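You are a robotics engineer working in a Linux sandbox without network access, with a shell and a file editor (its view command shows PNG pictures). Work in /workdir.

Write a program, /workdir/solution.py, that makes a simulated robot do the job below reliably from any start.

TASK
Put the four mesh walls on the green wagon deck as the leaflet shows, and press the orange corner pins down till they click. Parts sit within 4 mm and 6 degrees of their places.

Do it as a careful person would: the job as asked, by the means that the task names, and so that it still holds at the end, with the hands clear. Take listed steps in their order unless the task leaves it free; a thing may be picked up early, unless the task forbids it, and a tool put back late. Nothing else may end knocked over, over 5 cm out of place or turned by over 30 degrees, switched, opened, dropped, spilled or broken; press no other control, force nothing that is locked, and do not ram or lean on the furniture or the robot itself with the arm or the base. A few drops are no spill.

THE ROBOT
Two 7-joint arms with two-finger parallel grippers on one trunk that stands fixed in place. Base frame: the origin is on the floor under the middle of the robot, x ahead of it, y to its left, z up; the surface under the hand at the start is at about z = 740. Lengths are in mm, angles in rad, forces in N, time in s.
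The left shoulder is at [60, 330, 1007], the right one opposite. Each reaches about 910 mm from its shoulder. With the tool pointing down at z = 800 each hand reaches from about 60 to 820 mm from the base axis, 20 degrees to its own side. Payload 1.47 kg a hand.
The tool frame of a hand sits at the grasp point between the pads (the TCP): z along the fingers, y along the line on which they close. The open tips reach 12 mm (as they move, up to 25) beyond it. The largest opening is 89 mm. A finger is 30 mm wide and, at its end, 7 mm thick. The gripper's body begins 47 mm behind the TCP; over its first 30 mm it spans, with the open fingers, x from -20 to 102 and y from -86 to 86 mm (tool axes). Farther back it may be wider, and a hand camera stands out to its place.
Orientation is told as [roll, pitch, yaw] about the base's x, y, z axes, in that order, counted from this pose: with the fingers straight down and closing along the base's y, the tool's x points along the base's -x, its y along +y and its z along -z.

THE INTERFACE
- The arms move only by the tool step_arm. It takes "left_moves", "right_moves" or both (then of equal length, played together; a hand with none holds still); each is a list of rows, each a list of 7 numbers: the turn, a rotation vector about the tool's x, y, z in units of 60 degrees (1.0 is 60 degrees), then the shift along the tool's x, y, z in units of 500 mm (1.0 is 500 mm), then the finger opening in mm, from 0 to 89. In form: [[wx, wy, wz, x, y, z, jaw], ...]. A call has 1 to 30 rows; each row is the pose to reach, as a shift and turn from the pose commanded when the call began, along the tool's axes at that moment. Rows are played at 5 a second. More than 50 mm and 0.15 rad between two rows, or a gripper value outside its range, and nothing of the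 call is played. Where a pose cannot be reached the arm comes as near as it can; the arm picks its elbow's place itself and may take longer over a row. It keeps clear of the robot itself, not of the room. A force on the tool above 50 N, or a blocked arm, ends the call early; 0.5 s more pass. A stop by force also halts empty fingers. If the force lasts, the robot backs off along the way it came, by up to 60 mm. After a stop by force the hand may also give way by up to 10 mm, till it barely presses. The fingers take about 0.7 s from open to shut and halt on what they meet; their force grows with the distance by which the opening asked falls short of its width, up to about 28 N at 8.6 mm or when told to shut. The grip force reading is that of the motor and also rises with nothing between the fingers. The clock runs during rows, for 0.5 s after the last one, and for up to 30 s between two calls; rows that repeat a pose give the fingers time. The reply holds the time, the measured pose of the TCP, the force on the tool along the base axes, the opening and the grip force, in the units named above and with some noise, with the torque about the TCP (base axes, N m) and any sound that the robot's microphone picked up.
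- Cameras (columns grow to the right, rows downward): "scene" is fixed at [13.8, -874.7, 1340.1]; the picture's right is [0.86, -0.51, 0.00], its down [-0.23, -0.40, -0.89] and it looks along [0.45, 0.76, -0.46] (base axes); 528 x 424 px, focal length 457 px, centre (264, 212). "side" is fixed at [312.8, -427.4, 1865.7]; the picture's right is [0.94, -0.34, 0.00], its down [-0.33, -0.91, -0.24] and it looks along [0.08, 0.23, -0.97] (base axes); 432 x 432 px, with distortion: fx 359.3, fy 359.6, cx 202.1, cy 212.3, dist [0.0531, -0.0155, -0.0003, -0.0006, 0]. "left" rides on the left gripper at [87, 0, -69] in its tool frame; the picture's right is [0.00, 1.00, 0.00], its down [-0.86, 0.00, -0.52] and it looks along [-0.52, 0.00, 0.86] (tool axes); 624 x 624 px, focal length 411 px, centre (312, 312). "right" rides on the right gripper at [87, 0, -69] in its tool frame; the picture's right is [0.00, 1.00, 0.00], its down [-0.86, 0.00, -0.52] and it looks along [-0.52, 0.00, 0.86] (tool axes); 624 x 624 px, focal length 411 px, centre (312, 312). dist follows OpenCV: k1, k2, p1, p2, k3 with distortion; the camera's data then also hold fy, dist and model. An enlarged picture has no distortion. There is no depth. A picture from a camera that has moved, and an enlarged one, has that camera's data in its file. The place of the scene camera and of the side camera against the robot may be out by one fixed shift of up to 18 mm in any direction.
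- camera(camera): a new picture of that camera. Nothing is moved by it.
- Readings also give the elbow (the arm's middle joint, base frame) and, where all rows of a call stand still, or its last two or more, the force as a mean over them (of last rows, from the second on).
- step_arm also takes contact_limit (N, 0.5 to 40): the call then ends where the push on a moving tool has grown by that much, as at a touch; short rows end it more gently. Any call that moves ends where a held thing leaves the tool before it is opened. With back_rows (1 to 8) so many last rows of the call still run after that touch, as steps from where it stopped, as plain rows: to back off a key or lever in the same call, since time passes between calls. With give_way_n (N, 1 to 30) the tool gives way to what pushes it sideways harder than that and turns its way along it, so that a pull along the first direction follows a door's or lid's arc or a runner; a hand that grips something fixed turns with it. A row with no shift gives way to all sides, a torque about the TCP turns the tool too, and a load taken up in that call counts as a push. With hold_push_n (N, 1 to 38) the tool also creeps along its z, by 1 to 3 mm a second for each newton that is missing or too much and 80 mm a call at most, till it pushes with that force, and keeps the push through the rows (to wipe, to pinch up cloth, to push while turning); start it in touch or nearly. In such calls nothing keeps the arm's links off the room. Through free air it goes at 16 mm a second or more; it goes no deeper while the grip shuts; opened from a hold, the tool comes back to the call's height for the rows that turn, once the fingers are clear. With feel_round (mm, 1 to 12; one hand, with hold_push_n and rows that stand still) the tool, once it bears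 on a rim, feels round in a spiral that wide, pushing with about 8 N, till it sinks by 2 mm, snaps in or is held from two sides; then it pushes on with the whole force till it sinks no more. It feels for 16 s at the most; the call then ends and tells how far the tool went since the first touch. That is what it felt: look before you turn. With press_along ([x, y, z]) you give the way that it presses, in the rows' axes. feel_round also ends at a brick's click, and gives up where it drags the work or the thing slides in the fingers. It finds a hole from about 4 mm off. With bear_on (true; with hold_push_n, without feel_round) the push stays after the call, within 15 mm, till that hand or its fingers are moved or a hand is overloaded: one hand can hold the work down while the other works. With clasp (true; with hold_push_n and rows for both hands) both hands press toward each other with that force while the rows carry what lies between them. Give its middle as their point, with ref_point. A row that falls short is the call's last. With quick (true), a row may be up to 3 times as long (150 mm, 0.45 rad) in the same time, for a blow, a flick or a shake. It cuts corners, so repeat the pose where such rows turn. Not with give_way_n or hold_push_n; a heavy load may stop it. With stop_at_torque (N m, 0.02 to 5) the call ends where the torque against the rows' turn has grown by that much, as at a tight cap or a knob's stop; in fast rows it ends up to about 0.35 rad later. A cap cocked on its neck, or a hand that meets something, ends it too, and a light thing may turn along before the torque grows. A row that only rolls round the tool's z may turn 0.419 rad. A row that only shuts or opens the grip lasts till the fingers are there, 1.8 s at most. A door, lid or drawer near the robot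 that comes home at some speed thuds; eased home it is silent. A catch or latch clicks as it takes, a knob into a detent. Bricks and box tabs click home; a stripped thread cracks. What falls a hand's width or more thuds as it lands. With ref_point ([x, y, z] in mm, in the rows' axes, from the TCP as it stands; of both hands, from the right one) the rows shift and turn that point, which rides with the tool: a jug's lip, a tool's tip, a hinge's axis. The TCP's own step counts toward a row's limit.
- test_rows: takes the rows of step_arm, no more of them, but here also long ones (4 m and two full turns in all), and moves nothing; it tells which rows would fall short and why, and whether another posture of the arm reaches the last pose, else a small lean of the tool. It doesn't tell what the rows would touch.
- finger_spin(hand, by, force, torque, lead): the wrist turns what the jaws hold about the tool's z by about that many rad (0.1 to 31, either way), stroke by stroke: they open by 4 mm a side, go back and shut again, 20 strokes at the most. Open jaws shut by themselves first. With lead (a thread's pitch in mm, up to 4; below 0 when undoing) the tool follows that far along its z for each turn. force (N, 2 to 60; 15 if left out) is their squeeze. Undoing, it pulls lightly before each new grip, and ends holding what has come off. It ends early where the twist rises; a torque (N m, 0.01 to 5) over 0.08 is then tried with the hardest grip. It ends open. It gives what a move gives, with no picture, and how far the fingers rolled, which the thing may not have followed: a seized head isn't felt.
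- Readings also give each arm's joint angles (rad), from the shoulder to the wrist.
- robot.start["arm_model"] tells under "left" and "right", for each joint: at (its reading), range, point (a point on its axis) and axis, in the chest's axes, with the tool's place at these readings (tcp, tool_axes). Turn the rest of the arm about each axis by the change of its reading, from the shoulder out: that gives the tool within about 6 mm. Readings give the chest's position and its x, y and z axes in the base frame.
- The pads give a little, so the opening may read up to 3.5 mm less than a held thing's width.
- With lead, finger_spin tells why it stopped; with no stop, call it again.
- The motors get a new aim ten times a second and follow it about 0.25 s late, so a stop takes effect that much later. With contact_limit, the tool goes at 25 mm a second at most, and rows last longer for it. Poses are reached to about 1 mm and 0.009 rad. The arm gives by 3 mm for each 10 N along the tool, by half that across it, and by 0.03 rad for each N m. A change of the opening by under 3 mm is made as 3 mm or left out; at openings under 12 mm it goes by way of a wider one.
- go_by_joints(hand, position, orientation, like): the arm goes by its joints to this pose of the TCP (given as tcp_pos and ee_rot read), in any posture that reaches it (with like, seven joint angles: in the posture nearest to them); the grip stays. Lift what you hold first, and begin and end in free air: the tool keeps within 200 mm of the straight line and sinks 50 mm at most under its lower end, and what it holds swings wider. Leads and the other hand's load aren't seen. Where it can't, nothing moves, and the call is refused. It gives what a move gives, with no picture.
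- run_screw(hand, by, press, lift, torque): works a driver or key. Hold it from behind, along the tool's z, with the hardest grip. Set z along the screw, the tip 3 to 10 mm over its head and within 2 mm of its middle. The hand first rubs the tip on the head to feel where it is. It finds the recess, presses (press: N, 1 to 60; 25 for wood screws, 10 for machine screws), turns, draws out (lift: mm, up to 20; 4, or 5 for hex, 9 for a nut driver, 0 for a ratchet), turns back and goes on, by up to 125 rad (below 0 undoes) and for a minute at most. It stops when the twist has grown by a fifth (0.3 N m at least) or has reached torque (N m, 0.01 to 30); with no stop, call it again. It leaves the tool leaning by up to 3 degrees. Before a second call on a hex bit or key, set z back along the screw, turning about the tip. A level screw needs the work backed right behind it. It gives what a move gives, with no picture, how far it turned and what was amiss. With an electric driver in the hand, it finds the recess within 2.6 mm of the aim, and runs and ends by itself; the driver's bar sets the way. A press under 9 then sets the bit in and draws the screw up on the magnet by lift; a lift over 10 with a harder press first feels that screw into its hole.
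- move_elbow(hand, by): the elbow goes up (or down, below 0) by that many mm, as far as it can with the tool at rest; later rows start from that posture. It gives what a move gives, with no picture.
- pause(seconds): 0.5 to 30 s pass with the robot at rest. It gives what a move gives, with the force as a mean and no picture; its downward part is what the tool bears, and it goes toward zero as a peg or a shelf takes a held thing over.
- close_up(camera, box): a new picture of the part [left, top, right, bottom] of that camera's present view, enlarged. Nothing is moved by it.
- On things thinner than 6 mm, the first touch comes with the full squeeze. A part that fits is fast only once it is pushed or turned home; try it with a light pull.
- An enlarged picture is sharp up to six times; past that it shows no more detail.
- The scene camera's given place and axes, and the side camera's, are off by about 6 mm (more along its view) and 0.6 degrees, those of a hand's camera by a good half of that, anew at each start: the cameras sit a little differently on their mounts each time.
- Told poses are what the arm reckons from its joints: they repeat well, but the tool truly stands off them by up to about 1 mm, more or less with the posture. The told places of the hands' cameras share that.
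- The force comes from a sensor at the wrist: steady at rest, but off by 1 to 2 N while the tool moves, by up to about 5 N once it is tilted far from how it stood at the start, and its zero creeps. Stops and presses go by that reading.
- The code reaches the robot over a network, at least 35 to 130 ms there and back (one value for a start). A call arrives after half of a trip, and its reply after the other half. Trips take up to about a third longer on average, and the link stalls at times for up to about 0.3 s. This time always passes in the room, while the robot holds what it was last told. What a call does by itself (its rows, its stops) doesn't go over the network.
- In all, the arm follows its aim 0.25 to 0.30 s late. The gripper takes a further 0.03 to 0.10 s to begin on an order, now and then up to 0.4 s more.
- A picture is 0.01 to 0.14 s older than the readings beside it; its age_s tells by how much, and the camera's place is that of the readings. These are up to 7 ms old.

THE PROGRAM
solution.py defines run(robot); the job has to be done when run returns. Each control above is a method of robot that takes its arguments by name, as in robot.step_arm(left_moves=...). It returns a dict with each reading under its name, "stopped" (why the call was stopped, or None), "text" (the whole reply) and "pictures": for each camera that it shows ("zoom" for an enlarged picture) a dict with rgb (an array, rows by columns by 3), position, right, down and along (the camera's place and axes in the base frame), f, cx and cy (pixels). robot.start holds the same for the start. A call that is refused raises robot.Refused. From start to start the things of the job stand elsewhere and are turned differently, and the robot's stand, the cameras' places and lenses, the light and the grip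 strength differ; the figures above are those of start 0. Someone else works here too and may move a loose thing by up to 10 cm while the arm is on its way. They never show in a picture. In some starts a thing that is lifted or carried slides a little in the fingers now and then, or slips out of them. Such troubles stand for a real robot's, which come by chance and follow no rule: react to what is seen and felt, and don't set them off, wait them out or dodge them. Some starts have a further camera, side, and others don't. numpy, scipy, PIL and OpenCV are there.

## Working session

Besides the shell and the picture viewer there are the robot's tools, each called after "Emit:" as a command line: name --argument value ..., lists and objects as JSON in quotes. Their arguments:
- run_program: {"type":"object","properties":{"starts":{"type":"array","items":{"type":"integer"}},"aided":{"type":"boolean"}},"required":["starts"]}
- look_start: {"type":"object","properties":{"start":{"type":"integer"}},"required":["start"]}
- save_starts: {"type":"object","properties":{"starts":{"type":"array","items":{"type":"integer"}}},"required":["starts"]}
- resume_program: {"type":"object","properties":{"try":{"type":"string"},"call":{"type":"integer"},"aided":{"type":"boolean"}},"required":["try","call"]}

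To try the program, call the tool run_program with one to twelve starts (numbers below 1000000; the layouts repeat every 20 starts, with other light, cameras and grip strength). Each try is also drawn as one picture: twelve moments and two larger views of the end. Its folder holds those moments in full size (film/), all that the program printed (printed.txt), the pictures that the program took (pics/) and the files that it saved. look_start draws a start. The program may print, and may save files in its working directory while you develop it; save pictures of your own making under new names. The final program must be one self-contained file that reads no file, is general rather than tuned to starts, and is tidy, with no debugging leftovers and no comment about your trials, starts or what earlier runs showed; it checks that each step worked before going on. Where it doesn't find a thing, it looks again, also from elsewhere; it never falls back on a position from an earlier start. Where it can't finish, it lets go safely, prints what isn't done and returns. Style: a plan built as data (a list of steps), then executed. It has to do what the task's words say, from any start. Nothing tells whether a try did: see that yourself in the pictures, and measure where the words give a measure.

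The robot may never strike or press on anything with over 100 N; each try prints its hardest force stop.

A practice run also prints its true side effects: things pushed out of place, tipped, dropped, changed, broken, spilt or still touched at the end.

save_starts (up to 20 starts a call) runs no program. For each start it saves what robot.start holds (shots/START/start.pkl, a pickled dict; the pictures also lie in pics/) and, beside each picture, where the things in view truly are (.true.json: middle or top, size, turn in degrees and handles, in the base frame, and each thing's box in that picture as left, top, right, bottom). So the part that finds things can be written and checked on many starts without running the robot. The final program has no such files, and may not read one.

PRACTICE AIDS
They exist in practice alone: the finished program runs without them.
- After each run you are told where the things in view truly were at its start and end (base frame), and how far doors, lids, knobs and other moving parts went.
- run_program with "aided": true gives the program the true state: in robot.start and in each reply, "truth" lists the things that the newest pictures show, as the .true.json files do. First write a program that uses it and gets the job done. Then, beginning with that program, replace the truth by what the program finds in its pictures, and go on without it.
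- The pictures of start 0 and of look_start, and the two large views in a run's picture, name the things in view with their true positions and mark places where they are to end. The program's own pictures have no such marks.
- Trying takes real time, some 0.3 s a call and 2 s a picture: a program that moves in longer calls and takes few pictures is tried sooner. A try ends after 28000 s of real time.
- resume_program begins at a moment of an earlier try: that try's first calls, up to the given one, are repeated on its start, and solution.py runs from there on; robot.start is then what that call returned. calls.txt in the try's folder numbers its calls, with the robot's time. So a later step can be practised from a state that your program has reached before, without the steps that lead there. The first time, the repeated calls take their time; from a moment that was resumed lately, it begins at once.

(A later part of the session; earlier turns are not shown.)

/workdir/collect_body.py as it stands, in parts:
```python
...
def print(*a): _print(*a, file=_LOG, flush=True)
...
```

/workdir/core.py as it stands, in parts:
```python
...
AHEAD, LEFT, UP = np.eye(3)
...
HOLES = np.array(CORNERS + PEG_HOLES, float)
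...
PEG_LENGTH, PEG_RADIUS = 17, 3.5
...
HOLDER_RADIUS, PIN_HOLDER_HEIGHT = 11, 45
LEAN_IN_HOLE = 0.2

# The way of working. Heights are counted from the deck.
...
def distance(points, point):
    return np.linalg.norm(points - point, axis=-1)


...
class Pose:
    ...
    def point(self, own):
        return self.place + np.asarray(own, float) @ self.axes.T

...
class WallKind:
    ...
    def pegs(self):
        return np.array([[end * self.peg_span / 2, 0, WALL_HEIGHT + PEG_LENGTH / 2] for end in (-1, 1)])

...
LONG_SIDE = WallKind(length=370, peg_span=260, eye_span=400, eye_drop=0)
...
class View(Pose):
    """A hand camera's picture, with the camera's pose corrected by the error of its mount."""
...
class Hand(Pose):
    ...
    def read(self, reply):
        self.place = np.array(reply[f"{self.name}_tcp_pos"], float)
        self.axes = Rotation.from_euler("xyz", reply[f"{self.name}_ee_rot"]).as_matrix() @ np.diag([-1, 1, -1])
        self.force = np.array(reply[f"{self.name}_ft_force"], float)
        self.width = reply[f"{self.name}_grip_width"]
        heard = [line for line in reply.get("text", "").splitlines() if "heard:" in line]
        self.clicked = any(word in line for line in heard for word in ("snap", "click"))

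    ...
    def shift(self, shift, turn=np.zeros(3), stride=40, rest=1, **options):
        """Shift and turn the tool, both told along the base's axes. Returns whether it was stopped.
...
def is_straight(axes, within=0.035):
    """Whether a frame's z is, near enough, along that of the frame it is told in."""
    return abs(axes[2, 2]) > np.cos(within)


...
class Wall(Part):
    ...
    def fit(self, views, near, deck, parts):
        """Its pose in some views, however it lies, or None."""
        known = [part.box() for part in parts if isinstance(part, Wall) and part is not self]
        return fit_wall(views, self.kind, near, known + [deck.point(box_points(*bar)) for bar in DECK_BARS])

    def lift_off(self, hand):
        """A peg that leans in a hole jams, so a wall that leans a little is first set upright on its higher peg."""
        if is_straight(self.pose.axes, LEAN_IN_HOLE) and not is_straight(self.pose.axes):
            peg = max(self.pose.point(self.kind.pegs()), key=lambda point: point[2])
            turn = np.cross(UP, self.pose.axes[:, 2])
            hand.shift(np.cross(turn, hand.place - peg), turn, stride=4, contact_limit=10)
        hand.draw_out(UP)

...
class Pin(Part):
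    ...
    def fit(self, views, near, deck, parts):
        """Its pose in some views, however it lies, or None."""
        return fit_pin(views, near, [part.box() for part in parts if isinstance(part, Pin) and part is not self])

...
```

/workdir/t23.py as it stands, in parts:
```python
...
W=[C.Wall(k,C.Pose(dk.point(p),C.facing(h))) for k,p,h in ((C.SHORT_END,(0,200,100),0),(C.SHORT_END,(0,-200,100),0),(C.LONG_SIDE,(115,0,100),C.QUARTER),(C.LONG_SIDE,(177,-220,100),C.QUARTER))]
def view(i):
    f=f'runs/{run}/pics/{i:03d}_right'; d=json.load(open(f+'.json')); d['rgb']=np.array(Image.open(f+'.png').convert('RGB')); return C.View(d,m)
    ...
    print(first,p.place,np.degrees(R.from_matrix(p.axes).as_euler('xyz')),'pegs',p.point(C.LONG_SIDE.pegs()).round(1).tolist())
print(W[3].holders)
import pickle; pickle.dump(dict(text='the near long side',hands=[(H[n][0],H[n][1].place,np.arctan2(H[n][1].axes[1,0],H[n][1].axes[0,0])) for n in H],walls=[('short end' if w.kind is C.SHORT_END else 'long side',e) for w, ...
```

View /workdir/v/s134.png

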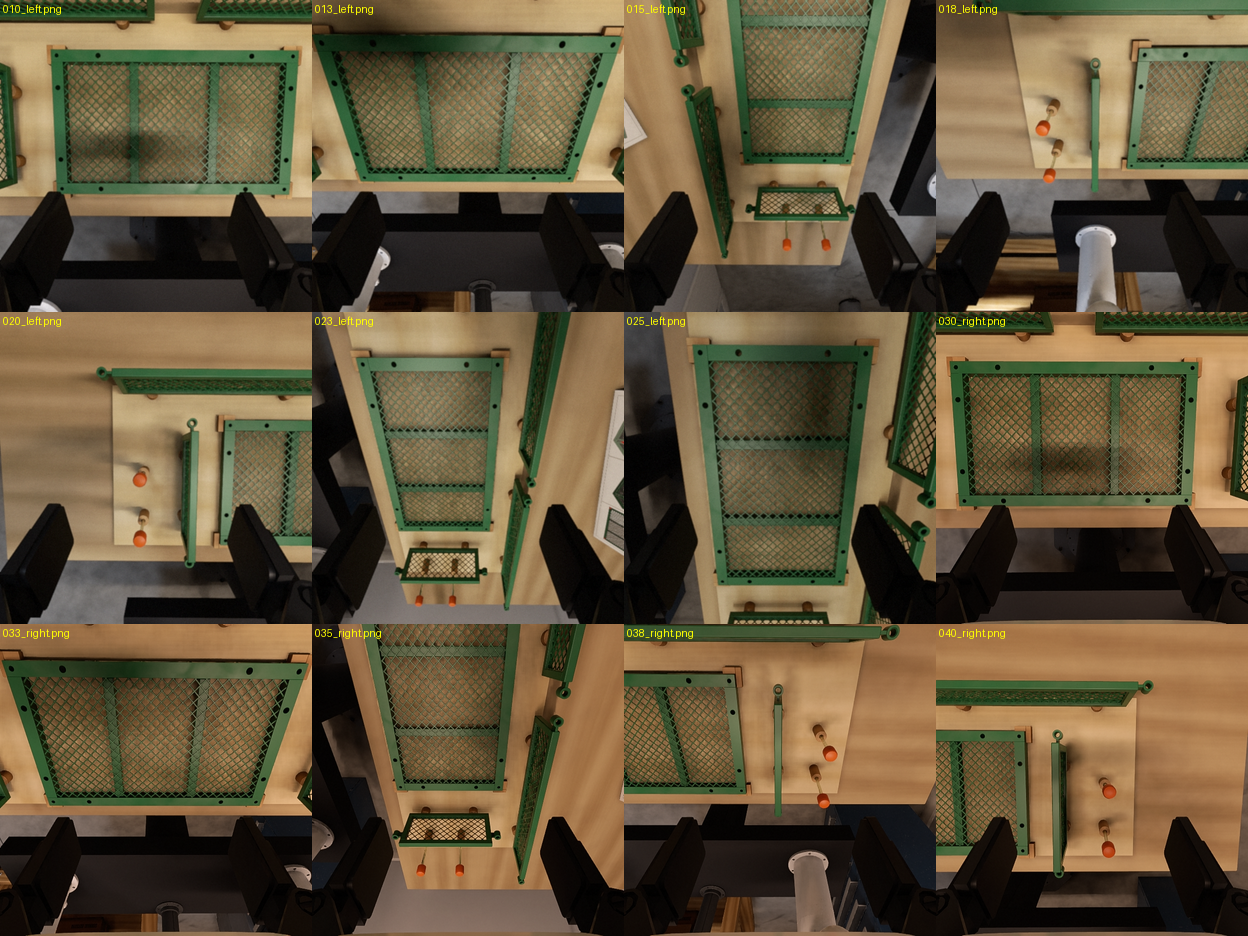

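```bash
cd /workdir && python - <<'E'
t=open('t23.py').read()
a=t.index('def view(i)'); b=t.index('print(W[3].holders)')
t=t[:a]+'''RP=[d for n,d in P if n=='right'][9:]
for k in (0,1,3,6):
    p=W[3].fit([C.View(d,m) for d in RP[10*k:10*k+9]],W[3].pose.point(C.WALL_MIDDLE),dk,W)
    print(k,p.place,np.degrees(R.from_matrix(p.axes).as_euler('xyz')),'pegs',p.point(C.LONG_SIDE.pegs()).round(1).tolist())
Image.fromarray(np.hstack([RP[i]['rgb'][:430] for i in (3,8)])).save('v/stuck.png')
'''+t[b:]
open('t23.py','w').write(t)
E
python t23.py
```

```text
0 [ 606.61 -168.98  867.61] [156.2   -0.04  90.04] pegs [[650.5, -298.9, 768.2], [650.3, -38.9, 768.4]]
1 [ 609.07 -169.45  867.96] [-157.13    0.09  -89.96] pegs [[651.1, -39.3, 768.2], [651.3, -299.3, 767.8]]
3 [ 617.92 -169.68  872.77] [161.91  -0.23  90.16] pegs [[652.0, -299.2, 769.1], [651.2, -39.2, 770.2]]
6 [ 650.95 -169.17  869.14] [179.9   -0.23  90.06] pegs [[651.3, -298.7, 760.1], [651.0, -38.7, 761.2]]
[[ 651.62 -298.26  760.45]
 [ 651.62  -38.26  760.45]]
```

View /workdir/v/stuck.png

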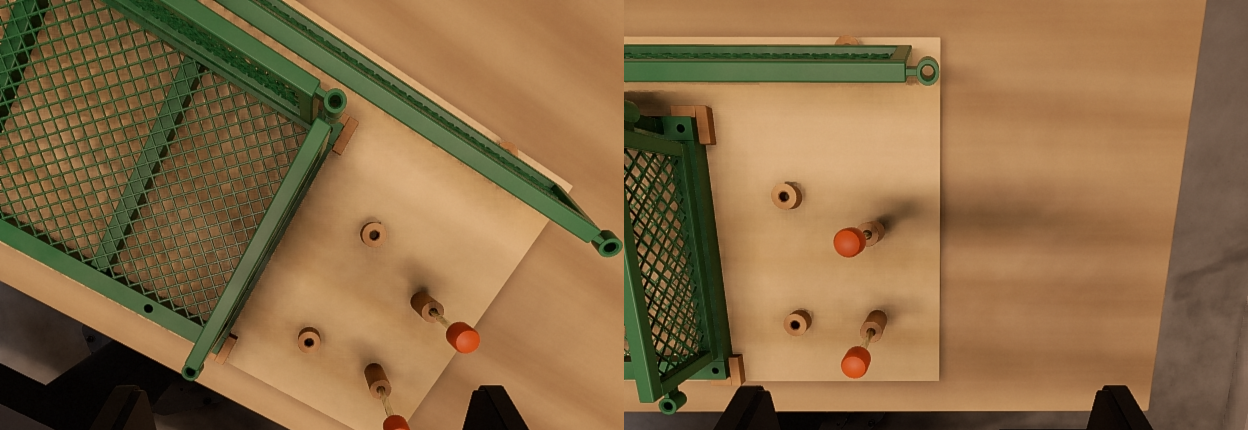

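```bash
cd /workdir && python - <<'E'
s=open('core.py').read()
def rep(a,b,n=1):
    global s
    assert s.count(a)==n,(a,s.count(a))
    s=s.replace(a,b)
rep('''        """A peg that leans in a hole jams, so a wall that leans a little is first set upright on its higher peg."""
        if is_straight(self.pose.axes, LEAN_IN_HOLE) and not is_straight(self.pose.axes):
            peg = max(self.pose.point(self.kind.pegs()), key=lambda point: point[2])
            turn = np.cross(UP, self.pose.axes[:, 2])
            hand.shift(np.cross(turn, hand.place - peg), turn, stride=4, contact_limit=10)
''','''        """A peg that leans in a hole jams, so a wall that may have one there is first set upright on its higher peg."""
        pegs, holes = self.pose.point(self.kind.pegs()), np.vstack([self.holders, hand.deck.point(HOLES)])
        lean = LEAN_ON_RIM if distance(holes[:, None], pegs).min() < PEG_LENGTH else LEAN_IN_HOLE
        if is_straight(self.pose.axes, lean) and not is_straight(self.pose.axes):
            turn = np.cross(UP, self.pose.axes[:, 2])
            hand.shift(np.cross(turn, hand.place - pegs[pegs[:, 2].argmax()]), turn, stride=4, contact_limit=10)
''')
rep('LEAN_IN_HOLE = 0.2\n','LEAN_IN_HOLE, LEAN_ON_RIM = 0.2, 0.65\n')
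open('core.py','w').write(s)
E
awk 'length>120' core.py; echo "270.0 #167 step r [ 651. -170. 1000.] [0,0,0] F [0,0,0]" > runs/066_start134/log.txt; python mkresume.py 066_start134:167
```

```text
[(270.0, 'the near long side')]
```

Emit:
resume_program --try "066_start134" --call 167

```text
start 134: the program ran to its end; ended at 374 s after 73 calls; force stops 0; side effects: none; picture: runs/073_start134/film.png
truly, at the start (base frame, mm): short mesh end middle [469.0, 335.0, 811.0], turned 0.0 degrees; long mesh side middle [651.0, 270.0, 811.0], turned -90.0 degrees; short mesh end middle [469.0, -235.0, 811.0], turned 0.0 degrees; long mesh side middle [651.0, -170.0, 811.0], turned -90.0 degrees; corner pin middle [408.0, 415.0, 819.0], turned -90.0 degrees; corner pin middle [498.0, 415.0, 819.0], turned -90.0 degrees; corner pin middle [408.0, -315.0, 819.0], turned -90.0 degrees; corner pin middle [498.0, -315.0, 819.0], turned -90.0 degrees; wagon deck middle [474.0, 50.0, 762.0], turned -90.0 degrees; wagon bed kit board middle [503.0, 50.0, 768.0], turned -90.0 degrees
truly, at the end (base frame, mm): short mesh end middle [474.0, 250.0, 813.0], turned 0.0 degrees; long mesh side middle [589.0, 51.0, 813.0], turned -90.0 degrees; short mesh end middle [474.0, -150.0, 813.0], turned 0.0 degrees; long mesh side middle [359.0, 51.0, 813.0], turned -90.0 degrees; corner pin middle [408.0, 415.0, 819.0], turned -90.0 degrees; corner pin middle [498.0, 415.0, 819.0], turned -90.0 degrees; corner pin middle [408.0, -315.0, 819.0], turned -90.0 degrees; corner pin middle [498.0, -315.0, 819.0], turned -90.0 degrees
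the near long side True 373.5 73
```

```bash
cd /workdir && cp core.py v/core_v8.py && cp core.py solution.py && python -m py_compile solution.py && wc solution.py
```

```text
 1306  7542 63034 solution.py
min true lowest [0.5  0.71 0.73 0.75] false highest [0.12 0.12 0.15] along [ 9.34  9.64 10.24] across [5.75 5.8  6.11 7.87]
mean4 true lowest [0.56 0.73 0.76 0.76] false highest [0.31 0.32 0.33] along [ 9.31  9.34 10.24] across [3.24 6.11 7.8  7.87]
root true lowest [0.65 0.83 0.84 0.85] false highest [0.14 0.15 0.18] along [ 9.34  9.64 10.24] across [5.81 6.11 6.11 7.87]
quant true lowest [0.79 0.8  0.8  0.82] false highest [0.8  0.81 0.81] along [8.15 8.69 8.9 ] across [3.97 5.18 7.8  9.87]
mean2+ true lowest [0.53 0.69 0.7  0.72] false highest [0.38 0.39 0.4 ] along [5.43 5.72 7.41] across [ 9.87  9.88 10.19 10.41]
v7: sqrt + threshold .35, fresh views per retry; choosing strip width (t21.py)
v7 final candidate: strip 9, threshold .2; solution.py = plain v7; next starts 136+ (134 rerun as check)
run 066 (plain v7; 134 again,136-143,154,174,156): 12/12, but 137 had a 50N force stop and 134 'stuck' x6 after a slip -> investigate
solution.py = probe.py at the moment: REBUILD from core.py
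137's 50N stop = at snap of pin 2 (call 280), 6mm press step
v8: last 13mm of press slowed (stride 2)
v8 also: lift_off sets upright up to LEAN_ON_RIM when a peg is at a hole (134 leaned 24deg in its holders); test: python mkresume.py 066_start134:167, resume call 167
```

Emit:
run_program --starts '[200,201,202,203,204,205,206,207,208,209,210,211]'

```text
start 200: the program ran to its end; ended at 569 s after 398 calls; force stops 0; side effects: none; picture: runs/074_start200/film.png
truly, at the start (base frame, mm): short mesh end middle [419.0, 185.0, 811.0], turned 0.0 degrees; long mesh side middle [601.0, 120.0, 811.0], turned -90.0 degrees; short mesh end middle [419.0, -385.0, 811.0], turned 0.0 degrees; long mesh side middle [601.0, -320.0, 811.0], turned -90.0 degrees; corner pin middle [358.0, 265.0, 819.0], turned -90.0 degrees; corner pin middle [448.0, 265.0, 819.0], turned -90.0 degrees; corner pin middle [358.0, -465.0, 819.0], turned -90.0 degrees; corner pin middle [448.0, -465.0, 819.0], turned -90.0 degrees; wagon deck middle [424.0, -100.0, 762.0], turned -90.0 degrees; wagon bed kit board middle [453.0, -100.0, 768.0], turned -90.0 degrees
truly, at the end (base frame, mm): short mesh end middle [424.0, 101.0, 813.0], turned 0.0 degrees; long mesh side middle [309.0, -100.0, 813.0], turned -90.0 degrees; short mesh end middle [425.0, -300.0, 813.0], turned 0.0 degrees; long mesh side middle [539.0, -100.0, 814.0], turned -90.0 degrees; corner pin middle [309.0, 100.0, 827.0], turned -90.0 degrees; corner pin middle [539.0, 100.0, 827.0], turned -90.0 degrees; corner pin middle [309.0, -300.0, 827.0], turned -90.0 degrees; corner pin middle [539.0, -300.0, 827.0], turned -90.0 degrees
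The wagon bed is assembled.

start 201: the program ran to its end; ended at 542 s after 380 calls; force stops 0; side effects: none; picture: runs/074_start201/film.png
truly, at the start (base frame, mm): short mesh end middle [419.0, 185.0, 811.0], turned 0.0 degrees; long mesh side middle [601.0, 120.0, 811.0], turned -90.0 degrees; short mesh end middle [419.0, -385.0, 811.0], turned 0.0 degrees; long mesh side middle [601.0, -320.0, 811.0], turned -90.0 degrees; corner pin middle [358.0, 265.0, 819.0], turned -90.0 degrees; corner pin middle [448.0, 265.0, 819.0], turned -90.0 degrees; corner pin middle [358.0, -465.0, 819.0], turned -90.0 degrees; corner pin middle [448.0, -465.0, 819.0], turned -90.0 degrees; wagon deck middle [424.0, -100.0, 762.0], turned -90.0 degrees; wagon bed kit board middle [453.0, -100.0, 768.0], turned -90.0 degrees
truly, at the end (base frame, mm): short mesh end middle [424.0, 100.0, 813.0], turned 0.0 degrees; long mesh side middle [309.0, -100.0, 813.0], turned -90.0 degrees; short mesh end middle [424.0, -300.0, 813.0], turned 0.0 degrees; long mesh side middle [539.0, -99.0, 813.0], turned -90.0 degrees; corner pin middle [309.0, 100.0, 827.0], turned -90.0 degrees; corner pin middle [539.0, 100.0, 827.0], turned -90.0 degrees; corner pin middle [309.0, -300.0, 827.0], turned -90.0 degrees; corner pin middle [539.0, -300.0, 827.0], turned -90.0 degrees
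The wagon bed is assembled.

start 202: the program ran to its end; ended at 549 s after 378 calls; force stops 0; side effects: none; picture: runs/074_start202/film.png
truly, at the start (base frame, mm): short mesh end middle [369.0, 285.0, 811.0], turned 0.0 degrees; long mesh side middle [551.0, 220.0, 811.0], turned -90.0 degrees; short mesh end middle [369.0, -285.0, 811.0], turned 0.0 degrees; long mesh side middle [551.0, -220.0, 811.0], turned -90.0 degrees; corner pin middle [308.0, 365.0, 819.0], turned -90.0 degrees; corner pin middle [398.0, 365.0, 819.0], turned -90.0 degrees; corner pin middle [308.0, -365.0, 819.0], turned -90.0 degrees; corner pin middle [398.0, -365.0, 819.0], turned -90.0 degrees; wagon deck middle [374.0, 0.0, 762.0], turned -90.0 degrees; wagon bed kit board middle [403.0, 0.0, 768.0], turned -90.0 degrees
truly, at the end (base frame, mm): short mesh end middle [374.0, 200.0, 813.0], turned 0.0 degrees; long mesh side middle [259.0, 1.0, 813.0], turned -90.0 degrees; short mesh end middle [374.0, -200.0, 813.0], turned 0.0 degrees; long mesh side middle [489.0, 0.0, 814.0], turned -90.0 degrees; corner pin middle [259.0, 200.0, 827.0], turned -90.0 degrees; corner pin middle [489.0, 200.0, 827.0], turned -90.0 degrees; corner pin middle [259.0, -200.0, 827.0], turned -89.0 degrees; corner pin middle [489.0, -200.0, 827.0], turned -91.0 degrees
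The wagon bed is assembled.

start 203: the program ran to its end; ended at 548 s after 389 calls; force stops 0; side effects: none; picture: runs/074_start203/film.png
truly, at the start (base frame, mm): short mesh end middle [369.0, 235.0, 811.0], turned 0.0 degrees; long mesh side middle [551.0, 170.0, 811.0], turned -90.0 degrees; short mesh end middle [369.0, -335.0, 811.0], turned 0.0 degrees; long mesh side middle [551.0, -270.0, 811.0], turned -90.0 degrees; corner pin middle [308.0, 315.0, 819.0], turned -90.0 degrees; corner pin middle [398.0, 315.0, 819.0], turned -90.0 degrees; corner pin middle [308.0, -415.0, 819.0], turned -90.0 degrees; corner pin middle [398.0, -415.0, 819.0], turned -90.0 degrees; wagon deck middle [374.0, -50.0, 762.0], turned -90.0 degrees; wagon bed kit board middle [403.0, -50.0, 768.0], turned -90.0 degrees
truly, at the end (base frame, mm): short mesh end middle [374.0, 151.0, 813.0], turned 0.0 degrees; long mesh side middle [259.0, -49.0, 813.0], turned -90.0 degrees; short mesh end middle [374.0, -250.0, 813.0], turned 0.0 degrees; long mesh side middle [489.0, -50.0, 813.0], turned -90.0 degrees; corner pin middle [259.0, 150.0, 827.0], turned -90.0 degrees; corner pin middle [489.0, 150.0, 827.0], turned -90.0 degrees; corner pin middle [259.0, -250.0, 827.0], turned -89.0 degrees; corner pin middle [489.0, -250.0, 827.0], turned -90.0 degrees
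The wagon bed is assembled.

start 204: the program ran to its end; ended at 640 s after 449 calls; force stops 0; side effects: none; picture: runs/074_start204/film.png
truly, at the start (base frame, mm): short mesh end middle [369.0, 285.0, 811.0], turned 0.0 degrees; long mesh side middle [551.0, 220.0, 811.0], turned -90.0 degrees; short mesh end middle [369.0, -285.0, 811.0], turned 0.0 degrees; long mesh side middle [551.0, -220.0, 811.0], turned -90.0 degrees; corner pin middle [308.0, 365.0, 819.0], turned -90.0 degrees; corner pin middle [398.0, 365.0, 819.0], turned -90.0 degrees; corner pin middle [308.0, -365.0, 819.0], turned -90.0 degrees; corner pin middle [398.0, -365.0, 819.0], turned -90.0 degrees; wagon deck middle [374.0, 0.0, 762.0], turned -90.0 degrees; wagon bed kit board middle [403.0, 0.0, 768.0], turned -90.0 degrees
truly, at the end (base frame, mm): short mesh end middle [374.0, 200.0, 813.0], turned 0.0 degrees; long mesh side middle [259.0, 0.0, 813.0], turned -90.0 degrees; short mesh end middle [374.0, -200.0, 813.0], turned 0.0 degrees; long mesh side middle [489.0, 0.0, 814.0], turned -90.0 degrees; corner pin middle [259.0, 200.0, 827.0], turned -102.0 degrees; corner pin middle [489.0, 200.0, 827.0], turned -90.0 degrees; corner pin middle [259.0, -200.0, 827.0], turned -90.0 degrees; corner pin middle [489.0, -200.0, 827.0], turned -90.0 degrees
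the near long side: it slipped out of the fingers
The wagon bed is assembled.

start 205: the program ran to its end; ended at 545 s after 381 calls; force stops 0; side effects: none; picture: runs/074_start205/film.png
truly, at the start (base frame, mm): short mesh end middle [419.0, 385.0, 811.0], turned 0.0 degrees; long mesh side middle [601.0, 320.0, 811.0], turned -90.0 degrees; short mesh end middle [419.0, -185.0, 811.0], turned 0.0 degrees; long mesh side middle [601.0, -120.0, 811.0], turned -90.0 degrees; corner pin middle [358.0, 465.0, 819.0], turned -90.0 degrees; corner pin middle [448.0, 465.0, 819.0], turned -90.0 degrees; corner pin middle [358.0, -265.0, 819.0], turned -90.0 degrees; corner pin middle [448.0, -265.0, 819.0], turned -90.0 degrees; wagon deck middle [424.0, 100.0, 762.0], turned -90.0 degrees; wagon bed kit board middle [453.0, 100.0, 768.0], turned -90.0 degrees
truly, at the end (base frame, mm): short mesh end middle [424.0, 300.0, 813.0], turned 0.0 degrees; long mesh side middle [539.0, 100.0, 813.0], turned -90.0 degrees; short mesh end middle [424.0, -100.0, 813.0], turned 0.0 degrees; long mesh side middle [309.0, 100.0, 813.0], turned -90.0 degrees; corner pin middle [309.0, 300.0, 827.0], turned -90.0 degrees; corner pin middle [539.0, 300.0, 827.0], turned -102.0 degrees; corner pin middle [309.0, -100.0, 827.0], turned -90.0 degrees; corner pin middle [539.0, -100.0, 827.0], turned -90.0 degrees
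The wagon bed is assembled.

start 206: the program ran to its end; ended at 523 s after 372 calls; force stops 0; side effects: none; picture: runs/074_start206/film.png
truly, at the start (base frame, mm): short mesh end middle [369.0, 385.0, 811.0], turned 0.0 degrees; long mesh side middle [551.0, 320.0, 811.0], turned -90.0 degrees; short mesh end middle [369.0, -185.0, 811.0], turned 0.0 degrees; long mesh side middle [551.0, -120.0, 811.0], turned -90.0 degrees; corner pin middle [308.0, 465.0, 819.0], turned -90.0 degrees; corner pin middle [398.0, 465.0, 819.0], turned -90.0 degrees; corner pin middle [308.0, -265.0, 819.0], turned -90.0 degrees; corner pin middle [398.0, -265.0, 819.0], turned -90.0 degrees; wagon deck middle [374.0, 100.0, 762.0], turned -90.0 degrees; wagon bed kit board middle [403.0, 100.0, 768.0], turned -90.0 degrees; wagon bed leaflet middle [878.0, 95.0, 873.0], turned -76.0 degrees
truly, at the end (base frame, mm): short mesh end middle [374.0, 300.0, 813.0], turned 0.0 degrees; long mesh side middle [489.0, 100.0, 813.0], turned -90.0 degrees; short mesh end middle [373.0, -100.0, 813.0], turned 0.0 degrees; long mesh side middle [259.0, 100.0, 813.0], turned -90.0 degrees; corner pin middle [259.0, 300.0, 827.0], turned -90.0 degrees; corner pin middle [489.0, 300.0, 827.0], turned -90.0 degrees; corner pin middle [259.0, -100.0, 827.0], turned -90.0 degrees; corner pin middle [489.0, -100.0, 827.0], turned -90.0 degrees
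The wagon bed is assembled.

start 207: the program ran to its end; ended at 558 s after 400 calls; force stops 0; side effects: none; picture: runs/074_start207/film.png
truly, at the start (base frame, mm): short mesh end middle [369.0, 285.0, 811.0], turned 0.0 degrees; long mesh side middle [551.0, 220.0, 811.0], turned -90.0 degrees; short mesh end middle [369.0, -285.0, 811.0], turned 0.0 degrees; long mesh side middle [551.0, -220.0, 811.0], turned -90.0 degrees; corner pin middle [308.0, 365.0, 819.0], turned -90.0 degrees; corner pin middle [398.0, 365.0, 819.0], turned -90.0 degrees; corner pin middle [308.0, -365.0, 819.0], turned -90.0 degrees; corner pin middle [398.0, -365.0, 819.0], turned -90.0 degrees; wagon deck middle [374.0, 0.0, 762.0], turned -90.0 degrees; wagon bed kit board middle [403.0, 0.0, 768.0], turned -90.0 degrees
truly, at the end (base frame, mm): short mesh end middle [374.0, 200.0, 813.0], turned 0.0 degrees; long mesh side middle [489.0, 0.0, 814.0], turned -90.0 degrees; short mesh end middle [374.0, -200.0, 813.0], turned 0.0 degrees; long mesh side middle [259.0, 0.0, 813.0], turned -90.0 degrees; corner pin middle [259.0, 200.0, 827.0], turned -90.0 degrees; corner pin middle [489.0, 200.0, 827.0], turned -89.0 degrees; corner pin middle [259.0, -200.0, 827.0], turned -90.0 degrees; corner pin middle [489.0, -200.0, 827.0], turned -90.0 degrees
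The wagon bed is assembled.

start 208: the program ran to its end; ended at 554 s after 394 calls; force stops 0; side effects: none; picture: runs/074_start208/film.png
truly, at the start (base frame, mm): short mesh end middle [419.0, 285.0, 811.0], turned 0.0 degrees; long mesh side middle [601.0, 220.0, 811.0], turned -90.0 degrees; short mesh end middle [419.0, -285.0, 811.0], turned 0.0 degrees; long mesh side middle [601.0, -220.0, 811.0], turned -90.0 degrees; corner pin middle [358.0, 365.0, 819.0], turned -90.0 degrees; corner pin middle [448.0, 365.0, 819.0], turned -90.0 degrees; corner pin middle [358.0, -365.0, 819.0], turned -90.0 degrees; corner pin middle [448.0, -365.0, 819.0], turned -90.0 degrees; wagon deck middle [424.0, 0.0, 762.0], turned -90.0 degrees; wagon bed kit board middle [453.0, 0.0, 768.0], turned -90.0 degrees
truly, at the end (base frame, mm): short mesh end middle [424.0, 200.0, 813.0], turned 0.0 degrees; long mesh side middle [309.0, 0.0, 813.0], turned -90.0 degrees; short mesh end middle [425.0, -200.0, 813.0], turned 0.0 degrees; long mesh side middle [539.0, 0.0, 813.0], turned -90.0 degrees; corner pin middle [309.0, 200.0, 827.0], turned -89.0 degrees; corner pin middle [539.0, 200.0, 827.0], turned -90.0 degrees; corner pin middle [309.0, -200.0, 827.0], turned -90.0 degrees; corner pin middle [539.0, -200.0, 827.0], turned -90.0 degrees
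The wagon bed is assembled.

start 209: the program ran to its end; ended at 581 s after 391 calls; force stops 0; side effects: none; picture: runs/074_start209/film.png
truly, at the start (base frame, mm): short mesh end middle [369.0, 185.0, 811.0], turned 0.0 degrees; long mesh side middle [551.0, 120.0, 811.0], turned -90.0 degrees; short mesh end middle [369.0, -385.0, 811.0], turned 0.0 degrees; long mesh side middle [551.0, -320.0, 811.0], turned -90.0 degrees; corner pin middle [308.0, 265.0, 819.0], turned -90.0 degrees; corner pin middle [398.0, 265.0, 819.0], turned -90.0 degrees; corner pin middle [308.0, -465.0, 819.0], turned -90.0 degrees; corner pin middle [398.0, -465.0, 819.0], turned -90.0 degrees; wagon deck middle [374.0, -100.0, 762.0], turned -90.0 degrees; wagon bed kit board middle [403.0, -100.0, 768.0], turned -90.0 degrees; wagon bed leaflet middle [828.0, -153.0, 873.0], turned -100.0 degrees
truly, at the end (base frame, mm): short mesh end middle [374.0, 100.0, 813.0], turned 0.0 degrees; long mesh side middle [259.0, -100.0, 813.0], turned -90.0 degrees; short mesh end middle [375.0, -300.0, 813.0], turned 0.0 degrees; long mesh side middle [489.0, -99.0, 813.0], turned -90.0 degrees; corner pin middle [259.0, 100.0, 827.0], turned -90.0 degrees; corner pin middle [489.0, 100.0, 827.0], turned -91.0 degrees; corner pin middle [259.0, -300.0, 827.0], turned -90.0 degrees; corner pin middle [489.0, -300.0, 827.0], turned -90.0 degrees
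The wagon bed is assembled.

start 210: the program ran to its end; ended at 552 s after 381 calls; force stops 0; side effects: none; picture: runs/074_start210/film.png
truly, at the start (base frame, mm): short mesh end middle [369.0, 385.0, 811.0], turned 0.0 degrees; long mesh side middle [551.0, 320.0, 811.0], turned -90.0 degrees; short mesh end middle [369.0, -185.0, 811.0], turned 0.0 degrees; long mesh side middle [551.0, -120.0, 811.0], turned -90.0 degrees; corner pin middle [308.0, 465.0, 819.0], turned -90.0 degrees; corner pin middle [398.0, 465.0, 819.0], turned -90.0 degrees; corner pin middle [308.0, -265.0, 819.0], turned -90.0 degrees; corner pin middle [398.0, -265.0, 819.0], turned -90.0 degrees; wagon deck middle [374.0, 100.0, 762.0], turned -90.0 degrees; wagon bed kit board middle [403.0, 100.0, 768.0], turned -90.0 degrees
truly, at the end (base frame, mm): short mesh end middle [374.0, 300.0, 813.0], turned 0.0 degrees; long mesh side middle [489.0, 100.0, 813.0], turned -90.0 degrees; short mesh end middle [374.0, -100.0, 813.0], turned 0.0 degrees; long mesh side middle [259.0, 100.0, 813.0], turned -90.0 degrees; corner pin middle [259.0, 300.0, 827.0], turned -97.0 degrees; corner pin middle [489.0, 300.0, 827.0], turned -101.0 degrees; corner pin middle [259.0, -100.0, 827.0], turned -90.0 degrees; corner pin middle [489.0, -100.0, 827.0], turned -90.0 degrees
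The wagon bed is assembled.

start 211: the program ran to its end; ended at 628 s after 438 calls; force stops 0; side effects: none; picture: runs/074_start211/film.png
truly, at the start (base frame, mm): short mesh end middle [369.0, 185.0, 811.0], turned 0.0 degrees; long mesh side middle [551.0, 120.0, 811.0], turned -90.0 degrees; short mesh end middle [369.0, -385.0, 811.0], turned 0.0 degrees; long mesh side middle [551.0, -320.0, 811.0], turned -90.0 degrees; corner pin middle [308.0, 265.0, 819.0], turned -90.0 degrees; corner pin middle [398.0, 265.0, 819.0], turned -90.0 degrees; corner pin middle [308.0, -465.0, 819.0], turned -90.0 degrees; corner pin middle [398.0, -465.0, 819.0], turned -90.0 degrees; wagon deck middle [374.0, -100.0, 762.0], turned -90.0 degrees; wagon bed kit board middle [403.0, -100.0, 768.0], turned -90.0 degrees
truly, at the end (base frame, mm): short mesh end middle [374.0, 100.0, 813.0], turned 0.0 degrees; long mesh side middle [259.0, -100.0, 813.0], turned -90.0 degrees; short mesh end middle [374.0, -299.0, 813.0], turned 0.0 degrees; long mesh side middle [489.0, -100.0, 814.0], turned -90.0 degrees; corner pin middle [259.0, 100.0, 827.0], turned -90.0 degrees; corner pin middle [489.0, 100.0, 827.0], turned -81.0 degrees; corner pin middle [259.0, -300.0, 827.0], turned -102.0 degrees; corner pin middle [489.0, -300.0, 827.0], turned -90.0 degrees
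the left short end: it slipped out of the fingers
the left short end: it slipped out of the fingers
The wagon bed is assembled.
```

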